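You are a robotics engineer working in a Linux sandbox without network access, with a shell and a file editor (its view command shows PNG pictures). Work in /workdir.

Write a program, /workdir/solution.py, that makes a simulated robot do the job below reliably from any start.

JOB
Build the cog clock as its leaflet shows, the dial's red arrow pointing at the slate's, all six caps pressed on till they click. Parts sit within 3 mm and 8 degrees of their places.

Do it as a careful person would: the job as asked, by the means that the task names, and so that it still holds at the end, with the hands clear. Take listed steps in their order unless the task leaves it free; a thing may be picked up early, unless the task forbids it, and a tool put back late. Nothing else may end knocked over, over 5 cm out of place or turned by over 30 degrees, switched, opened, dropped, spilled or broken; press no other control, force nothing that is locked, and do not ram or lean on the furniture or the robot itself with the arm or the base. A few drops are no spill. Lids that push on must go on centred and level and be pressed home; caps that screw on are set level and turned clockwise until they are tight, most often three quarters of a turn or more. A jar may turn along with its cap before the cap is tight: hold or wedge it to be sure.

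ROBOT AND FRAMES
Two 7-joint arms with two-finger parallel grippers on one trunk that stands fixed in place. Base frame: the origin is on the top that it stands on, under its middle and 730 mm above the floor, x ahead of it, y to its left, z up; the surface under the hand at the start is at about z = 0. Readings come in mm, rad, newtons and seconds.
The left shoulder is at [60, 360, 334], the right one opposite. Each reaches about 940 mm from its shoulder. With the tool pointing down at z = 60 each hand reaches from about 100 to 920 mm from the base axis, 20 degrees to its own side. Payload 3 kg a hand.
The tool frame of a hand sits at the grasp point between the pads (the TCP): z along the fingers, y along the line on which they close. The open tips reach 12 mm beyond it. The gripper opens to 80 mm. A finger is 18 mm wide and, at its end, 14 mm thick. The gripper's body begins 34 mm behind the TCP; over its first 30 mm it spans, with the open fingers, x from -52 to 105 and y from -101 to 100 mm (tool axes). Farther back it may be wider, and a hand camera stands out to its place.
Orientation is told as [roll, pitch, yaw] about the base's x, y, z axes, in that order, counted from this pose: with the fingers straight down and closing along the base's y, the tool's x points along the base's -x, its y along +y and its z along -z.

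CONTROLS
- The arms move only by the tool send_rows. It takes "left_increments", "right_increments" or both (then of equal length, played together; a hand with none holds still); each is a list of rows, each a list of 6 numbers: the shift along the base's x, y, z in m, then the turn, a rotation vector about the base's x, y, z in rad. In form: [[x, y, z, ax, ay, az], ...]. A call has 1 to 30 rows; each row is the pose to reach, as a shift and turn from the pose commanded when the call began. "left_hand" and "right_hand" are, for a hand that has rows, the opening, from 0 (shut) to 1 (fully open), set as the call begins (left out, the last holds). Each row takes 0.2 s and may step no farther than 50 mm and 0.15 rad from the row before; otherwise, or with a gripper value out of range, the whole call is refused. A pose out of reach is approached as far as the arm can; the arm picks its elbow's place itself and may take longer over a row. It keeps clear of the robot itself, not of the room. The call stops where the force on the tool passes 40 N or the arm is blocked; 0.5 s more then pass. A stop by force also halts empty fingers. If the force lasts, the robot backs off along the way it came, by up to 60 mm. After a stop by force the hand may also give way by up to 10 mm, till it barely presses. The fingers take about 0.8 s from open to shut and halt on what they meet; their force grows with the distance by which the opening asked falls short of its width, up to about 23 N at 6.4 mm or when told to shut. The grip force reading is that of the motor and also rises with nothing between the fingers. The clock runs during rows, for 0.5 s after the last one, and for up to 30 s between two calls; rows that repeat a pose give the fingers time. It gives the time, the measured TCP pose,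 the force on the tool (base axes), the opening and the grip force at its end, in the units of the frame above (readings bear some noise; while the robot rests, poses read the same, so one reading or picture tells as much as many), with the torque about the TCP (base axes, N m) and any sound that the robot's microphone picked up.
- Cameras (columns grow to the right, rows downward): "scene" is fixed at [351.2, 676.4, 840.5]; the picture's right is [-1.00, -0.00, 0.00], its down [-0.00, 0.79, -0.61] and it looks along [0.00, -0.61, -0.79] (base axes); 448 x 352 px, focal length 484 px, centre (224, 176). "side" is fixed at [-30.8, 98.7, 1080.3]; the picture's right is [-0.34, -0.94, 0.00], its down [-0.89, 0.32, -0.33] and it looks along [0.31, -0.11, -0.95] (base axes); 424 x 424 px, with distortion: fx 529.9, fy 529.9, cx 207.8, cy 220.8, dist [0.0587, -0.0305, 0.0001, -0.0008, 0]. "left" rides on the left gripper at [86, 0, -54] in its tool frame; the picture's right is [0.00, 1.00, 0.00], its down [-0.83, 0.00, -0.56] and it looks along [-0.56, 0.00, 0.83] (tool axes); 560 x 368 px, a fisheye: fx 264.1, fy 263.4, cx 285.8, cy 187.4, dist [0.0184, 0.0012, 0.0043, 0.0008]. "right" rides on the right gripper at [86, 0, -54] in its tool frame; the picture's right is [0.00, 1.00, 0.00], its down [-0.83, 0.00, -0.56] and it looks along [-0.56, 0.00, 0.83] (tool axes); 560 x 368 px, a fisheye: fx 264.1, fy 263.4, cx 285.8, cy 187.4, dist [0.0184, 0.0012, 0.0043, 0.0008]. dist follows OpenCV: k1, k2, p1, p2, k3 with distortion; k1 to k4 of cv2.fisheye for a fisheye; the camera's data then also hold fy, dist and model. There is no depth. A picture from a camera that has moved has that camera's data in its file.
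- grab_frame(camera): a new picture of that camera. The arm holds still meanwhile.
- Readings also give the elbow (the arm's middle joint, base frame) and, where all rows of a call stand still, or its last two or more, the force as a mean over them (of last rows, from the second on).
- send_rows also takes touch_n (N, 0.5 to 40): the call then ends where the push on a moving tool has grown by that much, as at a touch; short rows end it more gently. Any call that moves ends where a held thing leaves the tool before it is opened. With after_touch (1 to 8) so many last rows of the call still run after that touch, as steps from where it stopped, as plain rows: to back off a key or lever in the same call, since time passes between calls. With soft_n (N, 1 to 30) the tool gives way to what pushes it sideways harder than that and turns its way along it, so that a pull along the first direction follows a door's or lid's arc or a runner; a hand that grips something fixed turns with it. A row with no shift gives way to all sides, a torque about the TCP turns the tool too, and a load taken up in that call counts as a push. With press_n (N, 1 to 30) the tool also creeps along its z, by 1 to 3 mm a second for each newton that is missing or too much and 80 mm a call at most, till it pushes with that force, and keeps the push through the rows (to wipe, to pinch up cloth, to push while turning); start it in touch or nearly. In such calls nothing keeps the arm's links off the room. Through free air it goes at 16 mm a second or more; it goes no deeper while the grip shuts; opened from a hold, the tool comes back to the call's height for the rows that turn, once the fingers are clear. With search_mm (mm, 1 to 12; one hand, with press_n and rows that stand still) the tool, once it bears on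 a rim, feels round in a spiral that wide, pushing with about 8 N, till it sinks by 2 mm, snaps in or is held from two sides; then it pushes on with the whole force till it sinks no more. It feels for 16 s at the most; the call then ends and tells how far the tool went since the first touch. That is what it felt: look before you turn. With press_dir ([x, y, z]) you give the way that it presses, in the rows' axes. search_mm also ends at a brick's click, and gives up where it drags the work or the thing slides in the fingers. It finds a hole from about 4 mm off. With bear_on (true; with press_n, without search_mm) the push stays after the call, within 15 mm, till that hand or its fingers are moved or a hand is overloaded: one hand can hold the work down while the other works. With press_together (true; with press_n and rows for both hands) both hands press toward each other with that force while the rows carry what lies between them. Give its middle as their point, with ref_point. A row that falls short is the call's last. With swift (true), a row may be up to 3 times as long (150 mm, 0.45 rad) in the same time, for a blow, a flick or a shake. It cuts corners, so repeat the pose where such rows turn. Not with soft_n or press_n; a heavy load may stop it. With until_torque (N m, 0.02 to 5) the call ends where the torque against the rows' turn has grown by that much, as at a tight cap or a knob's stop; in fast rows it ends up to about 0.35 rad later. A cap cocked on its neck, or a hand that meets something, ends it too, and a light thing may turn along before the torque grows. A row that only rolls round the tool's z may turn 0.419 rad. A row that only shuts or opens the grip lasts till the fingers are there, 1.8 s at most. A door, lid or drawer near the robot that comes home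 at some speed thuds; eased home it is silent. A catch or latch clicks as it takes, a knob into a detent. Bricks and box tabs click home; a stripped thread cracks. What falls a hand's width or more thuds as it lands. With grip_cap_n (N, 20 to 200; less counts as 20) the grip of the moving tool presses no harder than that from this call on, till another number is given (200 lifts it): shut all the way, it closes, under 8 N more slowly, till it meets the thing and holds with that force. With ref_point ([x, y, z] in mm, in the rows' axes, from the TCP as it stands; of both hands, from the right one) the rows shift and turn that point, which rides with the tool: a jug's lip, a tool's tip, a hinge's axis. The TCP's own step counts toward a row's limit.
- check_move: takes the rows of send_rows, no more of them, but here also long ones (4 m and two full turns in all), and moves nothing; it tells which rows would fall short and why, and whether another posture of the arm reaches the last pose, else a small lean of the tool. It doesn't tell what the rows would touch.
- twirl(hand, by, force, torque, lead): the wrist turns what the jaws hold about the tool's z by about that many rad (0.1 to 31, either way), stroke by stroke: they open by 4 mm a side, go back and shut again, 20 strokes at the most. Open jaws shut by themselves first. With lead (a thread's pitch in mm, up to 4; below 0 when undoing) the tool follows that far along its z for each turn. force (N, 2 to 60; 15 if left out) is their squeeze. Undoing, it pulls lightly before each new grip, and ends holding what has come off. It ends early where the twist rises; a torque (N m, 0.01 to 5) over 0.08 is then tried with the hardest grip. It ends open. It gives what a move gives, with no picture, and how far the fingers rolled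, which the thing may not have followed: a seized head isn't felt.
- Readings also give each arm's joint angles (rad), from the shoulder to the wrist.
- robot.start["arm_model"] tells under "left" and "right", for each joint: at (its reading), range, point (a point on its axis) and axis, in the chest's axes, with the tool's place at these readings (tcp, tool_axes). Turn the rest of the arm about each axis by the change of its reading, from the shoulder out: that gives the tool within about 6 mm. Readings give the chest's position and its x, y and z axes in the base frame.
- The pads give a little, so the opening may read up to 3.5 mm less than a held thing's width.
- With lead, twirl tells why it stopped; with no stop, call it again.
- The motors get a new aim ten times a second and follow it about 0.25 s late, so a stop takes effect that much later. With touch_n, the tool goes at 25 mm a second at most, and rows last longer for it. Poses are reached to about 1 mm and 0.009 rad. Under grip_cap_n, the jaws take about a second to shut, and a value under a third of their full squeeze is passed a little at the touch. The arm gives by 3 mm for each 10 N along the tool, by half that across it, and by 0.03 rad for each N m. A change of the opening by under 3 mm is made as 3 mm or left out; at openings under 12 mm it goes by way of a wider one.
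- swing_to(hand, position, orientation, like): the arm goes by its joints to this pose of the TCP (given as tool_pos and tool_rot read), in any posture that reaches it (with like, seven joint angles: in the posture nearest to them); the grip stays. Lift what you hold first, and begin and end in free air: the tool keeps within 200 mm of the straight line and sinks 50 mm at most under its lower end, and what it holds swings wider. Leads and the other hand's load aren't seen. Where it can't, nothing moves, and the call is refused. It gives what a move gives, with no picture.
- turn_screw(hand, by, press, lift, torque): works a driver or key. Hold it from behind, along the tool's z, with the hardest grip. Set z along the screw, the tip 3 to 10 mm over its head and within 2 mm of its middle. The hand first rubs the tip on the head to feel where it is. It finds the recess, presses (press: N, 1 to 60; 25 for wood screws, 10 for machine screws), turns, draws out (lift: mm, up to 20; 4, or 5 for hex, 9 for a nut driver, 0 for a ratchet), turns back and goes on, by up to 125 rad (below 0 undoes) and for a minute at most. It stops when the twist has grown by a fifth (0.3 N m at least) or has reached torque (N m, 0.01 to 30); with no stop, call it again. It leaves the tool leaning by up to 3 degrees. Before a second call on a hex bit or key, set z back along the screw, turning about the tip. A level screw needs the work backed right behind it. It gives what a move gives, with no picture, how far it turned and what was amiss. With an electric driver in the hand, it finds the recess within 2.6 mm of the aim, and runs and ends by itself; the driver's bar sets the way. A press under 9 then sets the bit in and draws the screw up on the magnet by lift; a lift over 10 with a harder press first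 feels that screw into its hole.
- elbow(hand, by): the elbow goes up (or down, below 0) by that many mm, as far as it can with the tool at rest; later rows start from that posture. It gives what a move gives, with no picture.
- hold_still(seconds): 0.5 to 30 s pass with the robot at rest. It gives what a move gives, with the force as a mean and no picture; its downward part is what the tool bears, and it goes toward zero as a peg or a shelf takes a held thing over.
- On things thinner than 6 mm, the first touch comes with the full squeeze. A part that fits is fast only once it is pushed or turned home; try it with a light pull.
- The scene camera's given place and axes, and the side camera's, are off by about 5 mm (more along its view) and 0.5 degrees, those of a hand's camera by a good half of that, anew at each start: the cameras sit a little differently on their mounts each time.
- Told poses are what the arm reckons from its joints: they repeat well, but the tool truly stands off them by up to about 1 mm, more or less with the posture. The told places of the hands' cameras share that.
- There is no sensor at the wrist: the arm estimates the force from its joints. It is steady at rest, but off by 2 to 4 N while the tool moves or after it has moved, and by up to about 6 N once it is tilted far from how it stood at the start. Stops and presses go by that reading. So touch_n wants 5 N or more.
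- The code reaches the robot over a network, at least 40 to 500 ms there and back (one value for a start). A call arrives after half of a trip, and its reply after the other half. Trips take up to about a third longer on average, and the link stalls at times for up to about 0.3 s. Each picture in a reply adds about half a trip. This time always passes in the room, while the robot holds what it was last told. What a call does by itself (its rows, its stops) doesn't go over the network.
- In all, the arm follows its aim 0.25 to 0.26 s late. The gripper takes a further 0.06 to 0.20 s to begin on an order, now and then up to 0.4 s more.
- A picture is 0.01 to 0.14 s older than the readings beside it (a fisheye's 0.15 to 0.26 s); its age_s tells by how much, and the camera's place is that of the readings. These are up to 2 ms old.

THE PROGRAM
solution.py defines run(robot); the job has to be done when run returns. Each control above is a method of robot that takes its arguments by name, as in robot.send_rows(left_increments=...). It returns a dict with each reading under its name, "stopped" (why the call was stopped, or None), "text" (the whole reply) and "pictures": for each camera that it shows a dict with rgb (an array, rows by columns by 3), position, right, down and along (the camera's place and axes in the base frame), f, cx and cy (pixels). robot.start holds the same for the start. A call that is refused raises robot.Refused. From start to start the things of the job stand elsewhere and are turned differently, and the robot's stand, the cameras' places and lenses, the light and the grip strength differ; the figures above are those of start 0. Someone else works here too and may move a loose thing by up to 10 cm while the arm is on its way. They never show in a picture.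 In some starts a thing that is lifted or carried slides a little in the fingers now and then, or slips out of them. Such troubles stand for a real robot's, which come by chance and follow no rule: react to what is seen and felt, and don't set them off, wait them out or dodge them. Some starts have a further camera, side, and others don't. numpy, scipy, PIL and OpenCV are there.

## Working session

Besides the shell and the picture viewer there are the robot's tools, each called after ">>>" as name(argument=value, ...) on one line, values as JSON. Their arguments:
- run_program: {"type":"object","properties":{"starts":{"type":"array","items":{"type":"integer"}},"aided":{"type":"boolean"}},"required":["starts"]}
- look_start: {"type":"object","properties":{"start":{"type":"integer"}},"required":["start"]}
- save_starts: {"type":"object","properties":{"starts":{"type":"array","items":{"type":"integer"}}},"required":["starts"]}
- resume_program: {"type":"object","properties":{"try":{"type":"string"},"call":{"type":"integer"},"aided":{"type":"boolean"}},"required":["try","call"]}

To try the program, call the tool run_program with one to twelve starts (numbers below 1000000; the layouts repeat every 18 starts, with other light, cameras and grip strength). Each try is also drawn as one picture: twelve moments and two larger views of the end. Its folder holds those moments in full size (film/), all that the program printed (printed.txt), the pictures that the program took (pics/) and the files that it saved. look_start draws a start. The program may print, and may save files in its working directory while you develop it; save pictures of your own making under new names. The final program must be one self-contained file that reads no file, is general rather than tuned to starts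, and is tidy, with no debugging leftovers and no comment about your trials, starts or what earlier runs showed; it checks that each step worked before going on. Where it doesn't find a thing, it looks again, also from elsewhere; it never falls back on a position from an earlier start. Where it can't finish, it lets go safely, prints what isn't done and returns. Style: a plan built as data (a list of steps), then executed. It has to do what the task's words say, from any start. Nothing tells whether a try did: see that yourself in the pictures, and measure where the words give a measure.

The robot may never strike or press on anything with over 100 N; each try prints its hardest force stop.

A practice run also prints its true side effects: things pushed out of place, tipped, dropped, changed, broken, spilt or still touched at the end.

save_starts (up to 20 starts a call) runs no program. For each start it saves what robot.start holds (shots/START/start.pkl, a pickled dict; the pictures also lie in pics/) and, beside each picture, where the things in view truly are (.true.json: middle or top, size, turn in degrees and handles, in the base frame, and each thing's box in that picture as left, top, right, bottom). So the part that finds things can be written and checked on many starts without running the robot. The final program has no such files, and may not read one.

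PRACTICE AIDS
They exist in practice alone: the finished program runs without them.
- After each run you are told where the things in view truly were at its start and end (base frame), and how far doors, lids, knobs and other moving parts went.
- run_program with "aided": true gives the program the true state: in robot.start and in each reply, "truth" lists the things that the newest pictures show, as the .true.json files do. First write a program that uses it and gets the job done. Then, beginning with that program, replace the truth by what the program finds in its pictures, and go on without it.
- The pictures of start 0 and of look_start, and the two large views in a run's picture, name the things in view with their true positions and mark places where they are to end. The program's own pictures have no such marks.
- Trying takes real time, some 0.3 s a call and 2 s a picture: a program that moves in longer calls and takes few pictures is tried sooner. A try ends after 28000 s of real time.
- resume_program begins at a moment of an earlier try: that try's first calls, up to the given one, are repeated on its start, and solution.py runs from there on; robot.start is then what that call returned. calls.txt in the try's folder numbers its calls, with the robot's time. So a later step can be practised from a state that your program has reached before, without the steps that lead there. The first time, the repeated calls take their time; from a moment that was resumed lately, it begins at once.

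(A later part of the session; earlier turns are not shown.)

```bash
cd /workdir; cat dev/src/10_geometry.py dev/src/20_shapes.py dev/src/25_catalogue.py
```

```text
from dataclasses import dataclass, replace
from functools import cache, cached_property, partial
from itertools import compress, islice, product

import cv2
import numpy as np
from scipy.spatial.transform import Rotation
from scipy.stats import siegelslopes


class Stuck(Exception):
    """The job can't be finished."""


class Trouble(Exception):
    """A step did not go as planned, and may be tried again."""


class Slip(Trouble):
    """A part left the fingers unbidden."""

    def __init__(self, part):
        super().__init__(f"the {part.kind.name} slipped out of the fingers")
        self.part = part


# ---------------------------------------------------------------- geometry

X, Y, Z = np.eye(3)
TOOL_DOWN = np.diag([-1.0, 1.0, -1.0])


def unit(v):
    return v / (np.linalg.norm(v, axis=-1, keepdims=True) + 1e-12)


def turn(axis, degrees):
    return Rotation.from_rotvec(np.radians(degrees) * unit(np.asarray(axis, float))).as_matrix()


def rotvec(rot):
    return Rotation.from_matrix(rot).as_rotvec()


def angle(u, v):
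    return np.degrees(np.arccos(np.clip(unit(u) @ unit(v), -1, 1)))


def wrap(degrees, period=360):
    return (degrees + period / 2) % period - period / 2


def bearing(v):
    return np.degrees(np.arctan2(v[1], v[0]))


def swing(u, v):
    """The least rotation that takes direction u to direction v."""
    normal = np.cross(u, v)
    return turn(normal if np.linalg.norm(normal) > 1e-9 else X, angle(u, v))


def tool_rot(yaw, pitch=0.0):
    """The tool pointing down, pitched so that its camera rises, and turned about the vertical."""
    return turn(Z, yaw) @ turn(Y, pitch) @ TOOL_DOWN


def circle(radius, sides=24):
    t = np.arange(sides) * 2 * np.pi / sides
    return radius * np.c_[np.cos(t), np.sin(t)]


class Pose:
    """A rigid transform: position in mm and rotation matrix."""

    def __init__(self, pos=(0, 0, 0), rot=np.eye(3)):
        self.pos, self.rot = np.array(pos, float), np.array(rot, float)

    def __matmul__(self, other):
        if isinstance(other, Pose):
            return Pose(self @ other.pos, self.rot @ other.rot)
        return np.asarray(other, float) @ self.rot.T + self.pos

    @property
    def inv(self):
        return Pose(-self.rot.T @ self.pos, self.rot.T)

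    @property
    def axis(self):
        return self.rot[:, 2]

    @property
    def tilt(self):
        return angle(self.axis, Z)

    @property
    def yaw(self):
        return bearing((swing(self.axis, Z) @ self.rot)[:, 0])

    def shifted(self, by):
        return Pose(self.pos + by, self.rot)

    def turned(self, rot, about=None):
        about = self.pos if about is None else about
        return Pose(about + rot @ (self.pos - about), rot @ self.rot)

    def level(self):
        return self.turned(swing(self.axis, Z))

    def toward(self, other, share):
        rot = Rotation.from_rotvec(share * rotvec(other.rot @ self.rot.T)).as_matrix()
        return Pose(self.pos + share * (other.pos - self.pos), rot @ self.rot)

    def gap(self, other):
        """Distance in mm and angle in degrees to another pose."""
        return np.linalg.norm(other.pos - self.pos), np.degrees(np.linalg.norm(rotvec(other.rot @ self.rot.T)))

    def near(self, other, distance, degrees):
        return bool(np.all(np.less(self.gap(other), (distance, degrees))))


def looking(point, rot, at):
    """The pose, turned so, that has the point at the given place in its own frame."""
    return Pose(point - rot @ at, rot)


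# ---------------------------------------------------------------- shapes


class Solid:
    """A convex solid, as the planes that bound it."""

    def __init__(self, normals, points):
        self.normals = np.array(normals, float)
        self.offsets = np.einsum("ij,ij->i", self.normals, np.array(points, float))

    @classmethod
    def box(cls, low, high):
        return cls([-X, -Y, -Z, X, Y, Z], [low] * 3 + [high] * 3)

    def distance(self, points):
        return (points @ self.normals.T - self.offsets).max(axis=-1)

    def hides(self, points, eye, shrink=0.15):
        """Which of the points the solid hides from the eye."""
        start = points @ self.normals.T - self.offsets + shrink
        rate = self.normals @ eye - self.offsets + shrink - start
        crossing = -start / np.where(np.abs(rate) < 1e-9, 1e-9, rate)
        enter = np.where(rate < 0, crossing, 0).max(axis=1)
        leave = np.where(rate < 0, 1, crossing).min(axis=1)
        return np.maximum(enter, 0) < np.minimum(leave, 1)


class Shape:
    """A rigid thing as short pieces of edge, each between two faces, and as convex solids."""

    SMOOTH, CREASE, PAINT, LIGHT_LINE, DARK_LINE = range(5)

    def __init__(self, spacing=2.0):
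        self.spacing = spacing
        self.solids = []
        self.points, self.along, self.face_a, self.face_b = (np.zeros((0, 3)) for _ in range(4))
        self.style = np.zeros(0, int)

    def edge(self, start, end, face_a, face_b, style):
        """For paint, face_a is the surface's normal and face_b points to the darker side."""
        start, end = np.array(start, float), np.array(end, float)
        n = max(1, round(np.linalg.norm(end - start) / self.spacing))
        step = (end - start) / n
        self.points = np.vstack([self.points, start + np.outer(np.arange(n) + 0.5, step)])
        self.along = np.vstack([self.along, np.tile(step, (n, 1))])
        self.face_a = np.vstack([self.face_a, np.tile(face_a, (n, 1))])
        self.face_b = np.vstack([self.face_b, np.tile(face_b, (n, 1))])
        self.style = np.r_[self.style, [style] * n]

    def stack(self, outline, layers, convex=True):
        """A body swept from an anticlockwise outline through layers of (scale, height)."""
        rings = np.array([np.c_[np.array(outline) * scale, [z] * len(outline)] for scale, z in layers])
        ahead = np.roll(rings, -1, axis=1)
        sides = unit(np.cross(ahead[:-1] - rings[:-1], rings[1:] - rings[:-1]))
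        faces = np.concatenate([[[-Z] * len(outline)], sides, [[Z] * len(outline)]])

        def add(start, end, face_a, face_b):
            self.edge(start, end, face_a, face_b, self.CREASE if angle(face_a, face_b) > 50 else self.SMOOTH)

        for k, i in product(range(len(rings)), range(len(outline))):
            add(rings[k, i], ahead[k, i], faces[k, i], faces[k + 1, i])
            if k < len(sides):
                add(rings[k, i], rings[k + 1, i], sides[k, i - 1], sides[k, i])
        if convex:
            self.solids.append(Solid([-Z, Z, *sides.reshape(-1, 3)], [rings[0, 0], rings[-1, 0], *rings[:-1].reshape(-1, 3)]))
        return self

    def prism(self, outline, low, high, convex=True):
        return self.stack(outline, [(1, low), (1, high)], convex)

    def paint(self, outline, z, normal=Z, style=PAINT):
        """A drawn line on a flat face, or the border of a patch or hole that is dark on the outline's left."""
        ring = np.c_[outline, [z] * len(outline)]
        for start, end in zip(ring, np.roll(ring, -1, axis=0)):
            self.edge(start, end, normal, unit(np.cross(Z, end - start)), style)
        return self


# ---------------------------------------------------------------- the kit

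BOARD_TOP, SLATE_TOP = 12.0, 24.0
SLATE_HALF = np.array([118.0, 85.0])
BORE, DISC, BLADE = 2.8, 3.0, 1.5


@dataclass(frozen=True)
class Colour:
    """The tints that a material shows, measured from the board's: a line from dull to full, and a margin."""
    dull: tuple
    full: tuple
    margin: float
    dark: bool = False

    def likeness(self, tint):
        span = np.subtract(self.full, self.dull)
        share = np.clip((tint - self.dull) @ span / (span @ span), 0, 1)
        miss = np.linalg.norm(tint - self.dull - share[..., None] * span, axis=-1)
        return 1 / (1 + (miss / self.margin) ** 4)


BRASS = Colour((0.0, -0.3), (0.25, -1.2), 0.13)
COPPER = Colour((0.25, -0.18), (0.8, -0.55), 0.14)
TEAL = Colour((-0.6, 0.03), (-1.6, 0.1), 0.15)
RED = Colour((0.35, 0.03), (1.3, 0.0), 0.14)
TAN = Colour((0.02, -0.17), (0.2, -0.45), 0.11)
STEEL = Colour((-0.14, 0.04), (-0.22, 0.08), 0.09)
PEARL = Colour((-0.1, -0.03), (-0.2, -0.02), 0.08)
CREAM = Colour((-0.13, -0.06), (-0.17, -0.1), 0.09)
BLACK = Colour((-0.12, 0.03), (-0.24, 0.06), 0.11, dark=True)


@dataclass(frozen=True, eq=False)
class Kind:
    """A sort of part. Its frame lies in the middle of its foot, with z along the bore."""
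    name: str
    family: str
    colour: Colour
    shape: Shape
    hull: np.ndarray
    height: float
    hub: float
    period: float

    @property
    def core(self):
        return Z * self.height / 2

    @cached_property
    def reach(self):
        return np.linalg.norm(self.hull[:, :2], axis=1).max()

    @property
    def brim(self):
        """The points of the hull that stand out from the hub."""
        return self.hull[np.linalg.norm(self.hull[:, :2], axis=1) > self.hub + 0.5]


def drum(radius, low, high, spacing=3.0):
    """Points on the side of a cylinder."""
    ring = circle(radius, max(16, round(2 * np.pi * radius / spacing)))
    return np.vstack([np.c_[ring, [z] * len(ring)] for z in np.linspace(low, high, round((high - low) / spacing) + 1)])


def disc(radius):
    return np.vstack([drum(r, 0, DISC) for r in np.arange(radius, 9, -4)])


def hub(radius, height):
    return Shape().prism(circle(radius), 0, height).paint(circle(BORE, 12), height).paint(circle(BORE, 12), 0, -Z)


def wheel(name, colour, diameter, spokes):
    shape, rim, pitch = hub(8, 12), diameter / 2 - 7.5, 2 * np.pi / spokes
    for k in range(spokes):
        arc = np.linspace((k + 1) * pitch - np.arcsin(2 / rim), k * pitch + np.arcsin(2 / rim), round(rim * pitch / 4))
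        t, r = np.r_[(k + 0.5) * pitch, arc], np.r_[2 / np.sin(pitch / 2), [rim] * len(arc)]
        shape.prism(np.c_[r * np.cos(t), r * np.sin(t)], 0, DISC, convex=False)
    return Kind(name, "wheel", colour, shape, np.vstack([drum(8, 0, 12), disc(diameter / 2)]), 12, 8, 360 / spokes)


def dial():
    shape = hub(8, 12).prism(circle(44, 48), 0, DISC).paint(circle(40, 48), DISC, style=Shape.DARK_LINE)
    shape.paint([(-5.8, 13.2), (5.8, 13.2), (0, 24.5)], DISC)
    return Kind("dial", "dial", CREAM, shape, np.vstack([drum(8, 0, 12), disc(44)]), 12, 8, 360)


def spacer(name, colour, height):
    return Kind(name, "spacer", colour, hub(7.9, height), drum(8, 0, height), height, 8, 0)


def cap():
    shape = Shape().stack(circle(8.05), [(1, 0), (1, 7.5), (0.93, 9.2), (0.72, 10.7), (0.41, 11.6), (0.05, 12)])
    return Kind("cap", "cap", PEARL, shape.paint(circle(BORE, 12), 0, -Z), drum(8, 0, 12), 12, 8, 0)


def clock_hand(name, length, width):
    blade = np.array([(-1.6, 5), (1.6, 5), (width / 2, 0.67 * length), (0, length), (-width / 2, 0.67 * length)])
    shape = hub(7.5, 9).prism(blade, 0, BLADE)
    rim = np.vstack([np.linspace(a, b, 9) for a, b in zip(blade[1:], np.roll(blade, -1, axis=0)[1:])])
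    hull = np.vstack([drum(7.5, 0, 9), *(np.c_[rim, [z] * len(rim)] for z in (0, BLADE))])
    return Kind(name, "hand", BLACK, shape, hull, 9, 7.5, 360)


KINDS = {kind.name: kind for kind in [
    wheel("big steel wheel", STEEL, 69, 5), wheel("big brass wheel", BRASS, 75, 6), wheel("teal wheel", TEAL, 53, 4),
    wheel("copper wheel", COPPER, 55, 5), wheel("small brass wheel", BRASS, 45, 3), dial(), cap(),
    spacer("tall spacer", TAN, 30), spacer("middle spacer", RED, 20), spacer("short spacer", BLACK, 10),
    clock_hand("hour hand", 29.3, 9.3), clock_hand("minute hand", 41, 6.9)]}
DISCS = [kind for kind in KINDS.values() if kind.family in ("wheel", "dial")]
SMALL = [kind for kind in KINDS.values() if kind not in DISCS]

# The slate's pins: x, y and height in the slate's frame, whose y points along the red arrow.
PINS = {"centre": (0, 0, 68), "lower right": (62, -34, 20), "upper left": (-64, 30, 20),
        "right": (78, 17, 30), "left": (-76, -24, 30), "upper right": (50, 52, 40)}


def rounded(half, radius):
    corner = circle(radius, 16)
    return np.vstack([corner[np.arange(4 * k, 4 * k + 5) % 16] + (np.array(half) - radius) * sign
                      for k, sign in enumerate([(1, 1), (-1, 1), (-1, -1), (1, -1)])])


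def slate_shape():
    shape = Shape(3.0).paint(rounded((111.1, 78.15), 9), 0, style=Shape.LIGHT_LINE).paint([(-8.5, 62.3), (0, 77.5), (8.5, 62.3)], 0)
    for x, y, height in PINS.values():
        for u in circle(2.5, 16):
            faces = [turn(Z, half) @ [*unit(u), 0] for half in (-11.25, 11.25)]
            shape.edge([x + u[0], y + u[1], 3], [x + u[0], y + u[1], height - 5], *faces, Shape.SMOOTH)
    return shape


SLATE = slate_shape()
```

```bash
cd /workdir; cat dev/src/30_vision.py dev/src/40_linkage.py
```

```text
# ---------------------------------------------------------------- pictures

CAMERA_MOUNT = Pose([86, 0, -54], np.c_[Y, [-0.8268, 0, -0.5625], [-0.5625, 0, 0.8268]])
PAD_CORNERS = np.array([[10.7, 8.2, 6.85], [10.1, 8.4, -6.95], [-5.6, 6.95, -7.65]])


def mirrored_boxes(low, high, opening):
    """A box on one finger, given from the pad's face outward, and its twin on the other finger."""
    low, high = np.add(low, Y * opening / 2), np.add(high, Y * opening / 2)
    return [(low, high), (np.array([low[0], -high[1], low[2]]), np.array([high[0], -low[1], high[2]]))]


def finger_boxes(opening):
    pieces = [([-9, 0, -6], [9, 14, 12]), ([-9, 5, -14], [9, 21, -6]), ([-10, 9, -22], [10, 26, -14]), ([-10.5, 3, -34], [10.5, 26.5, -22])]
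    return [box for low, high in pieces for box in mirrored_boxes(low, high, opening)]


BODY_BOXES = [(np.array(low), np.array(high)) for low, high in [
    ([-19, -101, -46], [19, 101, -34]), ([-32, -104, -105], [32, 104, -46]), ([-52, -23, -88], [-28, 23, -45]),
    ([20, -15, -105], [105, 15, -61]), ([78, -15, -82], [97, 15, -50]), ([-46, -46, -210], [46, 46, -105])]]


def sample(image, pixels, kind=cv2.INTER_LINEAR):
    pixels = np.ascontiguousarray(pixels, np.float32)
    grid = pixels if pixels.ndim == 3 else pixels[:, None]
    values = cv2.remap(image, grid, None, kind, borderMode=cv2.BORDER_REPLICATE)
    return values if pixels.ndim == 3 else values[:, 0]


class View:
    """A picture from a hand's fisheye camera.

    The mount is the camera's true place on the tool. Colours are kept as tint (log of red and of blue over
    green), which shadows hardly change, and as light (log of brightness).
    """

    def __init__(self, picture, opening, mount=CAMERA_MOUNT):
        axes = np.array([picture["right"], picture["down"], picture["along"]], float).T
        self.tool = Pose(picture["position"], Rotation.from_matrix(axes).as_matrix()) @ CAMERA_MOUNT.inv
        self.pose = self.tool @ mount
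        self.opening, self.mask = opening, None
        self.focal = np.array([picture["f"], picture["fy"]])
        self.centre = np.array([picture["cx"], picture["cy"]])
        self.lens = np.r_[picture["dist"][::-1], 1]
        rgb = np.asarray(picture["rgb"], np.float32)
        self.size = np.array(rgb.shape[1::-1])
        logs = np.log(cv2.GaussianBlur(rgb, (0, 0), 0.7) + 4)
        self.tint = np.dstack([logs[..., 0] - logs[..., 1], logs[..., 2] - logs[..., 1]])
        self.light = logs.mean(axis=2)
        self.slopes = self.colour_slopes(rgb)
        self.blockers = [(Solid.box(*box), self.tool) for box in finger_boxes(opening) + BODY_BOXES[:1]]

    @staticmethod
    def colour_slopes(rgb):
        """Gradients of brightness and of two colour contrasts, relative to the brightness around."""
        around = cv2.GaussianBlur(rgb, (0, 0), 6.0) + 14
        smooth = cv2.GaussianBlur(rgb, (0, 0), 0.6)
        mix = np.array([[1 / 3, 1 / 3, 1 / 3], [2, -2, 0], [0, -1.4, 1.4]], np.float32)
        return [(cv2.Scharr(smooth, -1, dx, 1 - dx, scale=1 / 32) / around) @ mix.T for dx in (1, 0)]

    def project(self, points):
        q = (np.asarray(points, float) - self.pose.pos) @ self.pose.rot
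        r = np.hypot(q[..., 0], q[..., 1]) + 1e-9
        theta = np.arctan2(r, q[..., 2])
        return self.centre + self.focal * q[..., :2] * (theta * np.polyval(self.lens, theta ** 2) / r)[..., None]

    def rays(self, pixels):
        xy = (np.asarray(pixels, float) - self.centre) / self.focal
        bent = np.linalg.norm(xy, axis=-1) + 1e-9
        theta = bent
        for _ in range(6):
            theta = bent / np.polyval(self.lens, theta ** 2)
        return np.concatenate([xy * (np.sin(theta) / bent)[..., None], np.cos(theta)[..., None]], -1) @ self.pose.rot.T

    def on_level(self, pixels, z):
        """Where the rays of these pixels meet the level plane at height z."""
        rays = self.rays(pixels)
        return self.pose.pos + rays * ((z - self.pose.pos[2]) / np.minimum(rays[..., 2], -1e-3))[..., None]

    @property
    def pixels(self):
        return np.dstack(np.meshgrid(np.arange(self.size[0]), np.arange(self.size[1])))

    def scale(self, point):
        """Pixels to the millimetre at a point."""
        return self.focal[0] / np.linalg.norm(point - self.pose.pos)

    def unhidden(self):
        """The pixels that show the top and not the robot."""
        if self.mask is None:
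            coarse = self.pixels[2::4, 2::4]
            seen = self.sees(self.on_level(coarse.reshape(-1, 2), 2), ROBOT_BLOCKERS).reshape(coarse.shape[:2])
            self.mask = cv2.resize(cv2.erode(np.uint8(seen), np.ones((3, 3))), self.size) > 0
        return self.mask

    def board_tint(self):
        """The tints seen where the middle of the work lies; most of these are the board's."""
        ground = self.on_level(self.pixels[::4, ::4], BOARD_TOP)
        return self.tint[::4, ::4][self.unhidden()[::4, ::4] & (np.abs(ground[..., 0] - 340) < 170) & (np.abs(ground[..., 1]) < 380)]

    def in_frame(self, pixels, border=4):
        inside = np.all((pixels > border) & (pixels < self.size - 1 - border), axis=-1)
        return inside & (np.linalg.norm((pixels - self.centre) / self.focal, axis=-1) < 1.02)

    def sees(self, points, blockers=()):
        seen = self.in_frame(self.project(points))
        for solid, pose in [*self.blockers, *blockers]:
            back = pose.inv
            seen[seen] = ~solid.hides(back @ points[seen], back @ self.pose.pos)
        return seen


# ---------------------------------------------------------------- fitting a shape to pictures


class Trace:
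    """The edges of a shape at a pose that one view should show."""

    STEP = 0.5

    def __init__(self, shape, pose, view, blockers, colour=None):
        eye = pose.inv @ view.pose.pos
        to_eye = unit(eye - shape.points)
        facing_a, facing_b = (shape.face_a * to_eye).sum(1), (shape.face_b * to_eye).sum(1)
        paint = shape.style >= Shape.PAINT
        outline = ((facing_a > 0) != (facing_b > 0)) & ~paint
        crease = (shape.style == Shape.CREASE) & (np.minimum(facing_a, facing_b) > 0.1)
        keep = np.flatnonzero(outline | crease | (paint & (facing_a > 0.2)))
        for solid in shape.solids:
            keep = keep[~solid.hides(shape.points[keep], eye)]
        keep = keep[view.sees(pose @ shape.points[keep], blockers)]
        self.view, self.colour, self.count = view, colour, len(keep)
        self.style, self.outline, self.paint = shape.style[keep], outline[keep], paint[keep]
        self.firm = self.outline | self.paint
        across = unit(np.cross(to_eye[keep], shape.along[keep]))
        outward = shape.face_b[keep] + shape.face_a[keep] * ~self.paint[:, None]
        self.across = (across * np.where((across * outward).sum(1) < 0, -1, 1)[:, None]) @ pose.rot.T
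        self.points = pose @ shape.points[keep]
        self.pixels = view.project(self.points)
        normal = view.project(self.points + self.across) - self.pixels
        self.scale, self.normal = np.linalg.norm(normal, axis=1), unit(normal)[:, None]
        self.length = np.linalg.norm(view.project(self.points + shape.along[keep] @ pose.rot.T) - self.pixels, axis=1)

    def evidence(self, shifts, kind=cv2.INTER_CUBIC):
        """For each piece of edge and each shift in pixels: the strength of a like edge there, and the belief in it."""
        places, normal = self.pixels[:, None] + shifts, self.normal
        gx, gy = (sample(slope, places, kind) for slope in self.view.slopes)
        over, beside = gx * normal[..., :1] + gy * normal[..., 1:], gy * normal[..., :1] - gx * normal[..., 1:]
        strength = np.maximum(np.linalg.norm(over, axis=2) - 0.6 * np.linalg.norm(beside, axis=2), 0)
        strength[self.paint[:, None] & (over[..., 0] > 0)] = 0
        for style, sign in (Shape.LIGHT_LINE, 1), (Shape.DARK_LINE, -1):
            rows = self.style == style
            if rows.any():
                flanks = [sum(sample(slope, (places + 1.5 * side * normal)[rows], kind)[..., 0] * normal[rows, :, i]
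                              for i, slope in enumerate(self.view.slopes)) * -side * sign for side in (-1, 1)]
                strength[rows] = np.sqrt(np.maximum(flanks, 0).prod(axis=0))
        belief = strength ** 2 / (strength ** 2 + 0.04 ** 2)
        if self.colour:
            own = 0.15 + 0.85 * self.colour.likeness(sample(self.view.tint, places - 1.5 * normal))
            if self.colour.dark:
                own = own * np.where(over[..., 0] > 0, 1, 0.3)
            belief[self.outline] *= own[self.outline]
        return strength, belief

    def matches(self, reach):
        """For each piece of edge: how many pixels off its best match within the reach lies, and the trust in that match."""
        offsets = np.arange(-reach, reach + 0.01, self.STEP)
        s, belief = self.evidence(offsets[:, None] * self.normal)
        peak = (s[:, 1:-1] >= s[:, :-2]) & (s[:, 1:-1] > s[:, 2:])
        merit = peak * belief[:, 1:-1] * np.exp(-0.5 * (offsets[1:-1] / (0.6 * reach)) ** 2)
        rows, best = np.arange(self.count), (merit * s[:, 1:-1] ** 0.3).argmax(axis=1) + 1
        before, top, after = s[rows, best - 1], s[rows, best], s[rows, best + 1]
        fine = np.clip(0.5 * (after - before) / (2 * top - before - after + 1e-9), -0.5, 0.5)
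        return offsets[best] + self.STEP * fine, belief[rows, best] * (merit.max(axis=1) > 0)

    def net(self, match, doubt):
        """The length of edge found, less a toll on the length sought that the doubt adds to."""
        weight, toll = self.length * np.where(self.firm, 1, 0.6), np.where(self.firm, 0.4, 0.25) + doubt
        return weight @ match - weight @ toll


def freedom(shifts=(), turns=()):
    """The ways in which a fit may move a pose: each vector's length is the likely shift in mm or turn in degrees."""
    return np.transpose([np.r_[v, 0, 0, 0] for v in shifts] + [np.r_[0, 0, 0, np.radians(v)] for v in turns])


FREE = freedom(5 * np.eye(3), 15 * np.eye(3))
FLAT = freedom([5 * X, 5 * Y], [30 * Z])


class Fit:
    """A shape that is moved, within its freedom, till its edges lie on edges in the views.

    Each view may stand off its told place by the play. Net tells how well the views bear the pose out,
    and share is the part of the outline that was found.
    """

    def __init__(self, shape, pose, views, ways=FREE, blockers=(), colour=None, play=0.0, doubt=0.0):
        self.shape, self.pose, self.views, self.ways = shape, pose, views, ways
        self.blockers, self.colour, self.play, self.doubt = blockers, colour, play, doubt
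        self.moved = np.zeros(ways.shape[1] + 3 * len(views))
        self.net = self.share = 0.0

    def traces(self):
        nudges = self.play * self.moved[self.ways.shape[1]:].reshape(-1, 3)
        traces = [Trace(self.shape, self.pose.shifted(nudge), view, self.blockers, self.colour) for view, nudge in zip(self.views, nudges)]
        return {i: trace for i, trace in enumerate(traces) if trace.count}

    def seek(self, radius):
        """Slides the shape level, by up to the radius in mm, to where the views show most of its edges."""
        steps = np.arange(-radius, radius + 1.0)
        shifts = np.array([(x, y, 0) for x, y in product(steps, steps)])
        score = np.zeros((len(steps), len(steps)), np.float32)
        for trace in self.traces().values():
            middle = trace.points.mean(axis=0)
            _, belief = trace.evidence(trace.view.project(middle + shifts) - trace.view.project(middle), cv2.INTER_LINEAR)
            own = np.float32(trace.net(belief, self.doubt)).reshape(score.shape)
            score += 0.3 * own + 0.7 * cv2.dilate(own, None)
        self.pose, self.net = self.pose.shifted(shifts[score.argmax()]), score.max()
        return self

    def refine(self, *reaches):
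        """One round for each reach, the distance in pixels within which edges are sought."""
        for reach in reaches:
            traces, pivot = self.traces(), self.pose @ self.shape.points.mean(axis=0)
            if not traces:
                break
            slope = np.vstack([t.scale[:, None] * np.c_[np.c_[t.across, np.cross(t.points - pivot, t.across)] @ self.ways,
                               np.kron(np.eye(len(self.views))[i], self.play * t.across)] for i, t in traces.items()])
            offset, trust = np.hstack([trace.matches(reach) for trace in traces.values()])
            trust = trust * np.hstack([t.length * np.where(t.firm, 1, 0.4) for t in traces.values()]) / 8
            step = np.zeros_like(self.moved)
            for width in (reach, reach / 2, reach / 4):
                weight = trust / (1 + ((offset - slope @ step) / width) ** 2)
                step = np.linalg.solve(np.eye(len(step)) + slope.T @ (slope * weight[:, None]), slope.T @ (weight * offset) - self.moved)
            self.moved = self.moved + step
            change = self.ways @ step[:self.ways.shape[1]]
            self.pose = self.pose.turned(Rotation.from_rotvec(change[3:]).as_matrix(), pivot).shifted(change[:3])
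        return self

    def judge(self, slack=0.8):
        net = found = sought = 0.0
        for trace in self.traces().values():
            offset, trust = trace.matches(max(2.5, 2 * slack))
            match = trust * np.exp(-0.5 * (offset / slack) ** 2)
            net += trace.net(match, self.doubt)
            found += trace.length[trace.firm] @ match[trace.firm]
            sought += trace.length[trace.firm].sum()
        self.net, self.share = net, found / (sought + 5)
        return self


def best(fits, count):
    return sorted(fits, key=lambda fit: -fit.net)[:count]


def best_fit(fits, *reaches):
    return best((fit.refine(*reaches).judge() for fit in fits), 1)[0]


def pad_shape(opening):
    """The edges of the dark finger pads that stand out in the hand's own pictures."""
    shape = Shape(1.0)
    for side in (-1, 1):
        tip, heel, far = (PAD_CORNERS + Y * opening / 2) * [1, side, 1]
        inward = -side * Y
        shape.edge(heel + Z, tip - Z, X, inward, Shape.PAINT)
        shape.edge(heel + 1.3 * inward - X, far + X, -Z, inward, Shape.PAINT)
        shape.edge(tip + inward, tip + 6 * inward, X, -Z, Shape.PAINT)
        shape.edge(far + inward, far + 5 * inward, -Z, X, Shape.PAINT)
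    return shape


def find_mount(picture, opening):
    """Where the camera truly sits on its hand, judged by where it sees the finger pads."""
    view, pads = View(picture, opening), pad_shape(opening)
    view.blockers = []
    guesses = [view.tool @ Pose(CAMERA_MOUNT.rot @ offset) for offset in product((-4, 0, 4), (-4, 0, 4), (-4, 4))]
    fit = best_fit([Fit(pads, guess, [view], freedom(20 * np.eye(3))) for guess in guesses], 8, 6, 4, 3, 2, 2)
    return CAMERA_MOUNT.shifted(-(view.tool.inv @ fit.pose).pos)


def commonest_tint(tints):
    """The densest cluster among the redder half of these tints."""
    centre = np.median(tints[tints[:, 0] > np.median(tints[:, 0])], axis=0)
    for _ in range(5):
        centre = tints[np.linalg.norm(tints - centre, axis=1) < 0.05].mean(axis=0)
    return centre


# ---------------------------------------------------------------- the arms

SIDES = {"left": 1, "right": -1}
CLICK = "snap"


class Linkage:
    """The joints of one arm. Methods take a stack of postures, one row of seven angles each."""

    REST = np.array([0, 0.2, 0, 2.3, 0, 0.65, 0])
    RADII = np.array([58, 58, 62, 50, 58, 52, 58, 50])

    def __init__(self, model, chest):
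        self.zero, self.limits = np.array(model["at"]), np.array(model["range"])
        self.points, self.axes = chest @ model["point"], unit(np.array(model["axis"])) @ chest.rot.T
        self.tool = chest @ Pose(model["tcp"], Rotation.from_matrix(np.array(model["tool_axes"]).T).as_matrix())

    def chain(self, postures):
        """The joints' points and axes, and the tool's position and rotation."""
        rot, shift = np.tile(np.eye(3), (len(postures), 1, 1)), np.zeros((len(postures), 3))
        points, axes = [], []
        for point, axis, change in zip(self.points, self.axes, (postures - self.zero).T):
            points.append(rot @ point + shift)
            axes.append(rot @ axis)
            rot = rot @ Rotation.from_rotvec(np.outer(change, axis)).as_matrix()
            shift = points[-1] - rot @ point
        return np.stack(points, 1), np.stack(axes, 1), rot @ self.tool.pos + shift, rot @ self.tool.rot

    def poses(self, postures):
        return [Pose(*pair) for pair in zip(*self.chain(postures)[2:])]

    def solve(self, poses):
        """Elbow-up postures for the tool poses, and how far each stays from the joints' limits (below 0: out of reach)."""
        pos, rot = np.array([p.pos for p in poses]), np.array([p.rot for p in poses])
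        wrist = pos - 207 * rot[:, :, 2] - self.points[0]
        postures = np.tile(self.REST, (len(poses), 1))
        postures[:, 0] = np.sign(self.axes[0, 2]) * np.arctan2(wrist[:, 1], wrist[:, 0])
        _, axes, _, now = self.chain(postures)
        twist = (Rotation.from_matrix(rot @ now.transpose(0, 2, 1)).as_rotvec() * axes[:, 6]).sum(1)
        middle = self.limits[6].mean()
        postures[:, 6] = middle + wrap(twist - middle, 2 * np.pi)
        for round_ in range(25):
            points, axes, tip, now = self.chain(postures)
            error = np.c_[(pos - tip) / 300, Rotation.from_matrix(rot @ now.transpose(0, 2, 1)).as_rotvec()]
            slope = np.concatenate([np.cross(axes, tip[:, None] - points) / 300, axes], 2)
            inverse = slope @ np.linalg.inv(slope.transpose(0, 2, 1) @ slope + 2e-3 * np.eye(6))
            bias = -0.3 * postures * [0, 0, round_ < 18, 0, 0, 0, 0]
            step = bias + np.einsum("nij,nj->ni", inverse, error - np.einsum("nij,ni->nj", slope, bias))
            postures = np.clip(postures + np.clip(step, -0.4, 0.4), *self.limits.T)
        slack = np.minimum(postures - self.limits[:, 0], self.limits[:, 1] - postures).min(axis=1)
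        return postures, np.where(np.linalg.norm(error, axis=1) < 0.005, slack, -1)

    def balls(self, postures):
        """The centres of balls of RADII that cover the arm from the elbow to the hand."""
        points, axes, tip, rot = self.chain(postures)
        elbow, wrist, hinge, aside, ahead = points[:, 3], points[:, 5], axes[:, 3], axes[:, 5], rot[:, :, 2]
        forearm = axes[:, 4] * ((elbow - wrist) * axes[:, 4]).sum(axis=1, keepdims=True)
        return np.stack([elbow - 55 * hinge, elbow + 55 * hinge, wrist + 0.68 * forearm, wrist + 0.33 * forearm + 60 * aside,
                         wrist, wrist + 80 * aside, tip - 235 * ahead, tip - 150 * ahead], 1)


def in_steps(start, poses, shift, degrees):
    """The way from the start through the poses, in steps no longer than given."""
    steps = []
    for before, pose in zip([start, *poses], poses):
        count = int(max(np.divide(before.gap(pose), (shift, degrees))) + 0.999)
        steps += [before.toward(pose, (i + 1) / count) for i in range(count)]
    return steps


class Arm:
    """One arm with its hand and camera.

    The aim is the pose last commanded, the load is in the tool's frame, and the retreat is the way out of a tight place.
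    """

    def __init__(self, robot, side):
        self.robot, self.side, start = robot, side, robot.start
        self.linkage = Linkage(start["arm_model"][side], Pose(start["chest position"], np.transpose(start["chest axes"])))
        self.load, self.retreat, self.sounds = None, [], ""
        self.mount, self.board_tint = None, np.zeros(2, np.float32)
        self.note(start)

    def note(self, reply):
        lean = Rotation.from_euler("xyz", reply[self.side + "_tool_rot"]).as_matrix()
        self.aim = self.pose = Pose(reply[self.side + "_tool_pos"], lean @ TOOL_DOWN)
        self.posture, self.opening = np.array(reply[self.side + "_joint angles"]), reply[self.side + "_gripper_width"]
        self.sounds += reply.get("text", "").partition("heard")[2].partition("\n")[0]
        if self.load and self.opening < self.load.kind.hub:
            part, self.load = self.load.carried(self.pose), None
            raise Slip(part)

    def rows(self, poses):
        rows, before = [], np.zeros(3)
        for pose in poses:
            spin = rotvec(pose.rot @ self.aim.rot.T)
            before = min(spin, spin - 2 * np.pi * unit(spin), key=lambda choice: np.linalg.norm(choice - before))
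            rows.append(np.r_[(pose.pos - self.aim.pos) / 1000, before].tolist())
        return {self.side + "_increments": rows}

    def reaches(self, poses):
        """The robot's own word on whether the arm can pass through the poses."""
        picks = np.unique(np.linspace(0, len(poses) - 1, 30).round().astype(int))
        try:
            return "fall short" not in self.robot.check_move(**self.rows([poses[i] for i in picks]))["text"]
        except self.robot.Refused:
            return False

    def send(self, poses, **options):
        """Sends one call of rows. Tells whether the hand got to the last pose."""
        try:
            reply = self.robot.send_rows(**self.rows(poses), **options)
        except self.robot.Refused as refusal:
            raise Trouble(f"a move of the {self.side} arm was refused: {refusal}") from None
        self.note(reply)
        if not reply["stopped"] and self.pose.near(poses[-1], 2.5, 1.5):
            self.aim = poses[-1].toward(self.pose, 0.5)
        return not reply["stopped"] and self.pose.near(poses[-1], 6, 3)

    def move(self, poses, stride=40.0, **options):
        """Moves through the poses. Tells whether the way was free."""
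        for _ in range(20):
            steps = in_steps(self.aim, poses, stride, 7.5) + poses[-1:]
            if not self.send(steps[:30], **options):
                return False
            if not (poses := steps[30:]):
                return True
        return False

    def follow(self, *ways):
        for way in ways:
            if not all(self.aim.near(pose, 1, 0.5) for pose in way) and not self.move(way):
                raise Trouble(f"the {self.side} arm was stopped on its way")

    def settle(self, pose):
        """Goes to the pose, and makes up for what the joints fall short by."""
        self.move([pose], stride=10)
        for _ in range(2):
            if np.linalg.norm((self.pose.pos - pose.pos)[:2]) > 0.25:
                self.aim = self.pose
                self.send([pose] * 2)

    def sink(self, height, force, stride):
        """Lowers the hand to the height, or till it meets the force. Returns how far above that height it ends."""
        self.move([Pose([*self.aim.pos[:2], height], self.aim.rot)], stride, touch_n=force)
        return self.pose.pos[2] - height

    def lift(self, height):
        self.move([Pose([*self.aim.pos[:2], height], self.aim.rot)], stride=12)

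    def swing_to(self, pose):
        """Goes by the joints, through free air, to the pose with the elbow up. Tells whether the robot would."""
        lean = Rotation.from_matrix(pose.rot @ TOOL_DOWN).as_euler("xyz")
        like = self.linkage.solve([pose])[0][0]
        try:
            reply = self.robot.swing_to(hand=self.side, position=pose.pos.tolist(), orientation=lean.tolist(), like=like.tolist())
        except self.robot.Refused:
            return False
        self.note(reply)
        if reply["stopped"]:
            raise Trouble(f"the {self.side} arm was stopped on its way")
        return True

    def grip(self, opening):
        self.send([self.aim] * 3, **{self.side + "_hand": opening / 80})

    def let_go(self, opening):
        self.load = None
        self.grip(opening)

    def look(self):
        picture = self.robot.grab_frame(camera=self.side)["pictures"][self.side]
        self.mount = self.mount or find_mount(picture, self.opening)
        view = View(picture, self.opening, self.mount)
        view.tint -= self.board_tint
        return view
```

```bash
cd /workdir; cat dev/src/50_scene.py dev/src/55_recognition.py
```

```text
# ---------------------------------------------------------------- finding things

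LEAFLET_LEAN, LEAFLET_TOP = 63.0, 270.0
POST = [(solid, Pose()) for solid in [
    Shape().prism(circle(52, 12), 0, 60).solids[0], Solid.box([-130, -34, 60], [78, 34, 145]), Solid.box([-28, -28, 60], [28, 28, 600])]]
PEDESTALS = [(Shape().prism(outline, 0, top).solids[0], Pose([60, y, 0])) for y in (360, -360) for outline, top in [
    (circle(70, 12), 420), ([(-160, -62), (5, -94), (25, -60), (25, 60), (5, 94), (-160, 62)], 22),
    ([(-150, -58), (0, -70), (0, 70), (-150, 58)], 120)]]
ROBOT_BLOCKERS = POST + PEDESTALS


class Grid:
    """A level raster of cells about a pose."""

    def __init__(self, frame, low, high, cell):
        self.frame, self.cell = frame, cell
        self.xs, self.ys = (np.arange(a, b, cell) for a, b in zip(low, high))
        self.points = frame @ np.dstack([*np.meshgrid(self.xs, self.ys, indexing="ij"), np.zeros((len(self.xs), len(self.ys)))])

    def at_height(self, z):
        return self.points * [1, 1, 0] + np.multiply.outer(z, Z)

    def near(self, point, radius):
        return np.linalg.norm((self.points - point)[..., :2], axis=-1) < radius


def rectified(view, points):
    """The tint and light that a view shows at points, and a weight that grows with its sharpness there."""
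    pixels, offset = view.project(points), view.pose.pos - points
    sharpness = np.maximum(2e4 * offset[..., 2] / np.linalg.norm(offset, axis=-1) ** 3, 0)
    seen = (sample(np.float32(view.unhidden()), pixels) > 0.99) & view.in_frame(pixels)
    return sample(np.float32(np.dstack([view.tint, view.light])), pixels), seen * sharpness ** 4


def blend(layers):
    """The weighted mean of layers of values; 0 where none has weight."""
    return sum(np.atleast_3d(values) * weight[..., None] for values, weight in layers) / (sum(weight for _, weight in layers)[..., None] + 1e-20)


def standing_out(colours, usable, step):
    """How each cell differs from those around it. Edges that run along the raster, as the board's do, don't count."""
    known, contrasts = np.where(usable[..., None], colours, np.float32(np.nan)), []
    for axis in (0, 1):
        row = np.sort(np.stack([np.roll(known, k * step, axis) for k in range(-5, 6)], axis=-1))
        middle = np.maximum(np.isfinite(row).sum(axis=-1, keepdims=True) - 1, 0) // 2
        change = np.nan_to_num(known - np.take_along_axis(row, middle, -1)[..., 0])
        contrasts.append(np.dstack([change[..., :2] / 0.085, change[..., 2] / np.where(change[..., 2] > 0, 0.25, 0.7)]))
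    first = np.linalg.norm(contrasts[0], axis=2) < np.linalg.norm(contrasts[1], axis=2)
    return np.clip(np.where(first[..., None], *contrasts), -3, 3)


def largest(mask):
    _, labels, stats, _ = cv2.connectedComponentsWithStats(np.uint8(mask))
    return labels == 1 + stats[1:, cv2.CC_STAT_AREA].argmax() if len(stats) > 1 else mask


def rectangle_distance(pose, half, points):
    """How far points lie outside a level rectangle; below 0 inside it."""
    beyond = np.abs((pose.inv @ points)[..., :2]) - half
    return np.linalg.norm(np.maximum(beyond, 0), axis=-1) + np.minimum(beyond.max(axis=-1), 0)


@dataclass(eq=False)
class Spot:
    """Something that has not been seen from close by: the kinds that it may be, the room it takes, and how far off it may lie."""
    kinds: list
    middle: np.ndarray
    hull: np.ndarray
    weight: float
    spread: int = 10


@dataclass(eq=False)
class Part:
    """A part whose kind and pose are known."""
    kind: Kind
    pose: Pose
    weight = 1.0

    @property
    def kinds(self):
        return [self.kind]

    @property
    def middle(self):
        return self.pose @ self.kind.core

    @property
    def hull(self):
        return self.pose @ self.kind.hull

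    def carried(self, by):
        return Part(self.kind, by @ self.pose)

    def head_up(self):
        """A spacer is alike at both ends, so the upper one counts as its head."""
        flipped = self.kind.family == "spacer" and self.pose.tilt > 90
        return Part(self.kind, self.pose.turned(turn(self.pose.rot[:, 0], 180), self.middle)) if flipped else self


class Scene:
    """What is known of the board, the slate, the surroundings and the parts."""

    def __init__(self, views):
        self.loose, self.seated, self.slate, self.stale = [], [], None, False
        self.find_board(views)
        self.find_surroundings(views)

    @property
    def built(self):
        return [part.carried(self.slate) for part in self.seated]

    def find_board(self, views):
        grid = Grid(Pose(), (-100, -800), (800, 800), 2.5)
        layers = [rectified(view, grid.at_height(BOARD_TOP)) for view in views]
        share = blend([(np.linalg.norm(colours[..., :2], axis=2) < 0.09, weight) for colours, weight in layers])
        mask = largest(cv2.morphologyEx(np.uint8(share[..., 0] > 0.5), cv2.MORPH_OPEN, np.ones((7, 7))))
        if mask.sum() * grid.cell ** 2 < 5e4:
            raise Trouble("the board is not in sight")
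        centre, size, degrees = cv2.minAreaRect(np.float32(grid.points[mask][:, :2]))
        self.board, self.board_half = Pose([*centre, BOARD_TOP], turn(Z, wrap(degrees, 90))), np.sort(size) / 2
        for axis, sign in [(0, -1), (0, 1), (1, -1), (1, 1)] * 2:
            self.fit_board_side(views, axis, sign)
        beside = (self.board_distance(grid.points) > 15) & (self.board_distance(grid.points) < 70)
        self.table_tint = np.median(blend(layers)[beside & (sum(weight for _, weight in layers) > 0)][:, :2], axis=0)

    def fit_board_side(self, views, axis, sign):
        out, side = sign * np.eye(3)[axis], Shape(6.0)
        middle, along = out * self.board_half[axis], np.eye(3)[1 - axis] * self.board_half[1 - axis]
        side.edge(middle - along, middle + along, Z, out, Shape.SMOOTH)
        ways = freedom([10 * self.board.rot @ out], [2 * Z][axis:])
        moved = self.board.inv @ Fit(side, self.board, views, ways, ROBOT_BLOCKERS).refine(6, 4, 3).pose
        outward = (moved @ middle - middle) @ out
        self.board = self.board @ Pose(out * outward / 2, turn(Z, moved.yaw / 2))
        self.board_half[axis] += outward / 2

    def find_surroundings(self, views):
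        """Measures how far the table reaches to each side, and where the leaflet stands behind the board."""
        grid = Grid(self.board, (-520, -760), (420, 760), 3.0)
        table = np.zeros(grid.points.shape[:2], bool)
        for view in views:
            green = (np.linalg.norm(view.tint - self.table_tint, axis=2) < 0.08) & view.unhidden()
            pixels = view.project(grid.at_height(0))
            table |= (sample(np.float32(green), pixels) > 0.9) & view.in_frame(pixels)
        table = cv2.morphologyEx(np.uint8(table), cv2.MORPH_OPEN, np.ones((3, 3))) > 0
        across = grid.ys[table[np.abs(grid.xs) < self.board_half[0]].mean(axis=0) > 0.3]
        along = grid.xs[table[:, np.abs(grid.ys) < self.board_half[1]].mean(axis=1) > 0.15]
        self.table_low, self.table_high = np.array([along.min(), across.min()]), np.array([along.max(), across.max()])
        behind = grid.xs - self.board_half[0]
        covered = largest((table[(behind > 75) & (behind < 120)].mean(axis=0) < 0.2)[None] & (np.abs(grid.ys) < self.board_half[1] + 60))[0]
        feet = (table[:, covered] * np.where(behind < 75, grid.xs, 0)[:, None]).max(axis=0) + grid.cell
        slope, foot = siegelslopes(np.maximum(feet, self.board_half[0]), grid.ys[covered])
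        self.leaflet = self.board @ Pose([foot, 0, -BOARD_TOP], turn(Z, -np.degrees(np.arctan(slope))))
        self.leaflet_span = grid.ys[covered].min(), grid.ys[covered].max()

    def board_distance(self, points):
        return rectangle_distance(self.board, self.board_half, points)

    def ground(self, points, margin=0.0):
        """The height of the table, the board, the slate or a seated wheel under points."""
        height = np.where(self.board_distance(points) < margin, BOARD_TOP, 0.0)
        if self.slate is not None:
            height[rectangle_distance(self.slate, SLATE_HALF, points) < margin] = SLATE_TOP
        for kind, foot in [(part.kind, self.slate @ part.pose.pos) for part in self.seated if part.kind in DISCS]:
            over = np.linalg.norm((points - foot)[..., :2], axis=-1) < kind.reach + margin
            height[over] = np.maximum(height[over], foot[2] + DISC)
        return height

    def expect(self, part, spread=10):
        """Notes that a part should have come to rest under the place where it was last."""
        drop = Z * (self.ground(part.middle[None])[0] - part.hull[:, 2].min())
        self.loose.append(Spot([part.kind], part.middle + drop, part.hull + drop, 2.0, spread))

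    def blockers(self):
        """What may hide the edges of a part."""
        found = [(Solid.box([*-self.board_half + 1, -BOARD_TOP], [*self.board_half - 1, -1]), self.board), *ROBOT_BLOCKERS]
        if self.slate is not None:
            found.append((Solid.box([*-SLATE_HALF + 3, -12], [*SLATE_HALF - 3, -1]), self.slate))
        return found + [(solid, part.pose) for part in self.built for solid in part.kind.shape.solids]

    def find_slate(self, views):
        """Finds the slate anywhere on the board. Tells whether it was found."""
        grid = Grid(self.board, -self.board_half - 160, self.board_half + 160, 3.0)
        layers = [rectified(view, grid.at_height(SLATE_TOP)) for view in views]
        image = np.float32(blend([(np.where((c[..., 1] > 0.05) & (c[..., 0] < -0.1), 1, -1), weight) for c, weight in layers])[..., 0])
        patch, tries = Grid(Pose(), (-150, -150), (151, 151), grid.cell), []
        for degrees in range(0, 180, 3):
            distance = rectangle_distance(Pose(rot=turn(Z, degrees)), SLATE_HALF, patch.points)
            score = cv2.filter2D(image, -1, np.float32(-np.sign(distance) * (distance > -25) * (distance < 12)))
            tries.append((score.max(), degrees, grid.at_height(SLATE_TOP).reshape(-1, 3)[score.argmax()]))
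        _, degrees, centre = max(tries, key=lambda t: t[0])
        fits = [Fit(SLATE, Pose(centre, self.board.rot @ turn(Z, degrees + half)), views, FLAT, play=1) for half in (0, 180)]
        fit = best_fit(fits, 8, 6, 4, 3, 3)
        if fit.share > 0.28:
            self.slate = fit.pose
        return fit.share > 0.28

    def open_ground(self, points):
        """Which points lie on the table or the board, clear of the slate, the leaflet and the robot."""
        local, paper = (self.board.inv @ points)[..., :2], self.leaflet.inv @ points
        clear = np.all((local > self.table_low + 8) & (local < self.table_high - 8), axis=-1)
        beside = np.maximum(self.leaflet_span[0] - paper[..., 1], paper[..., 1] - self.leaflet_span[1])
        clear &= (paper[..., 0] < -3) | (beside > 10 + paper[..., 0])
        clear &= rectangle_distance(self.slate, SLATE_HALF, points) > 3
        for solid, pose in ROBOT_BLOCKERS:
            clear &= solid.distance(pose.inv @ points) > 2
        return clear

    def spots(self, views, grid):
        """Places in the grid where something lies, each with the kinds of part that it may be."""
        points = grid.at_height(self.ground(grid.points) + 5)
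        free, found = self.open_ground(points), []
        layers = [rectified(view, points) for view in views]
        tint = blend(layers)[..., :2]
        for kind in sorted(DISCS, key=lambda kind: -kind.reach):
            radius, size = kind.hull[:, 0].max(), int(55 / grid.cell)
            r = grid.cell * np.hypot(*np.ogrid[-size:size + 1, -size:size + 1])
            ring, halo = np.abs(r - radius + 5) < 2, np.abs(r - radius - 5) < 2
            match = cv2.filter2D(np.float32(free * kind.colour.likeness(tint)), -1, np.float32(ring / ring.sum() - 0.8 * halo / halo.sum()))
            centre = points.reshape(-1, 3)[match.argmax()]
            if match.max() > 0.3:
                found.append(Spot([kind], centre, kind.hull + centre - 5 * Z, 1.0))
                free &= ~grid.near(centre, radius + 8)
        contrast = blend([(standing_out(colours, free & (weight > 0), round(8 / grid.cell)), weight) for colours, weight in layers])
        strength = np.linalg.norm(contrast, axis=2) * free
        count, labels = cv2.connectedComponents(np.uint8(strength > 0.8))
        for label in range(1, count):
            blob = labels == label
            if blob.sum() * grid.cell ** 2 > 40 and strength[blob].max() > 1.1:
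                core = blob & (strength >= np.median(strength[blob]))
                bright = contrast[core][:, 2].mean() > -0.3
                likeness = [kind.colour.likeness(tint[core]).mean() * (kind.colour is not (BLACK if bright else PEARL)) for kind in SMALL]
                if max(likeness) > 0.15:
                    kinds, cells = [kind for kind, like in zip(SMALL, likeness) if like > 0.7 * max(likeness)], points[blob]
                    hull = np.vstack([cells[::2] + Z * (z - 5) for z in np.arange(max(kind.height for kind in kinds), 0, -8)])
                    weight = max(likeness) * min(1, len(cells) * grid.cell ** 2 / 150)
                    found.append(Spot(kinds, points[core].mean(axis=0), hull, weight))
        return found




# ---------------------------------------------------------------- telling parts and their poses


def resting_turns(kind):
    """The rotations at which the round body of a part may rest on level ground."""
    if kind in DISCS:
        return [turn(Z, yaw) for yaw in np.arange(0, kind.period, 12) if yaw == 0 or kind.family == "wheel"]
    lying = [turn(Z, yaw) @ turn(X, 90) for yaw in range(0, 360 if kind.family == "cap" else 180, 20)]
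    return [np.eye(3), *lying] + [turn(X, 180)] * (kind.family == "cap")


def settled(kind, rot, middle, ground):
    """The pose at which a part, turned so and with its hub over the middle, touches the ground."""
    pose = Pose(middle - rot @ kind.core, rot)
    hull = pose @ kind.hull
    return pose.shifted(Z * np.max(ground(hull) - hull[:, 2]))


def part_fit(kind, pose, views, ways, blockers=(), play=0.8, doubt=0.0):
    return Fit(kind.shape, pose, views, ways, blockers, None if kind.family == "dial" else kind.colour, play, doubt)


def body_fits(scene, kind, spot, views):
    """The best fits of a part without its blade: flat on each level nearby, or leaning on a step between two."""
    middle = spot.middle
    around = middle + np.c_[np.vstack([circle(kind.reach + 6), circle(spot.spread)]), np.zeros(48)]
    levels, uphill = np.unique(scene.ground(around)), (around - middle).T @ scene.ground(around)
    body = replace(kind, shape=hub(kind.hub, kind.height), hull=drum(kind.hub, 0, kind.height)) if kind.family == "hand" else kind
    flat = [(settled(body, rot, middle, lambda _: level), FLAT, 0.02 * (rot[2, 2] < 0.9)) for level in levels for rot in resting_turns(kind)]
    leans = [turn(np.cross(uphill, Z), degrees) for degrees in ((10, 20) if kind in DISCS else (15, 30, 45)) if len(levels) > 1]
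    leaning = [(settled(body, lean @ rot, middle, lambda _: level), FREE, 0.05) for level in levels[:-1] for lean in leans for rot in resting_turns(kind)]
    fits = [part_fit(body, pose, views, ways, scene.blockers(), doubt=doubt).seek(spot.spread) for pose, ways, doubt in flat + leaning]
    return best((fit.refine(4, 3, 3, 2).judge() for fit in best(fits, 12)), 4)


def spun_fits(kind, fit):
    """The best fits of a dial or hand among all its turns about the axis that a fit has found."""
    flips = [np.eye(3)] + [turn(X, 180)] * (kind.family == "hand")
    poses = [fit.pose.turned(fit.pose.rot @ turn(Z, yaw) @ flip @ fit.pose.rot.T, fit.pose @ kind.core) for yaw in range(0, 360, 6) for flip in flips]
    fits = best((part_fit(kind, pose, fit.views[-1:], fit.ways, fit.blockers).judge(2.5) for pose in poses), 3)
    return [part_fit(kind, spun.pose, fit.views, fit.ways, fit.blockers, doubt=fit.doubt).refine(5, 4, 3, 2).judge() for spun in fits]


def convincing(kind, fit):
    return fit.share > (0.27 if kind.colour.dark else 0.38)


def recognise(scene, kinds, spot, views):
    """The loose part that the views show at the spot, or None."""
    found = []
    for kind in kinds:
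        fits = body_fits(scene, kind, spot, views)
        if kind.period == 360:
            fits = [spun for fit in fits[:2] for spun in spun_fits(kind, fit)]
        fits += [part_fit(kind, fit.pose, views, FREE, fit.blockers, doubt=0.05).refine(5, 4, 3, 3, 2, 2).judge() for fit in best(fits, 3)]
        for fit in fits:
            part = Part(kind, fit.pose)
            apart = all(np.linalg.norm(part.middle - other.middle) > 8 for other in scene.built)
            if convincing(kind, fit) and apart and np.min(part.hull[:, 2] - scene.ground(part.hull, -4)) > -4:
                found.append((fit.net, part))
    return max(found, key=lambda entry: entry[0])[1].head_up() if found else None
```

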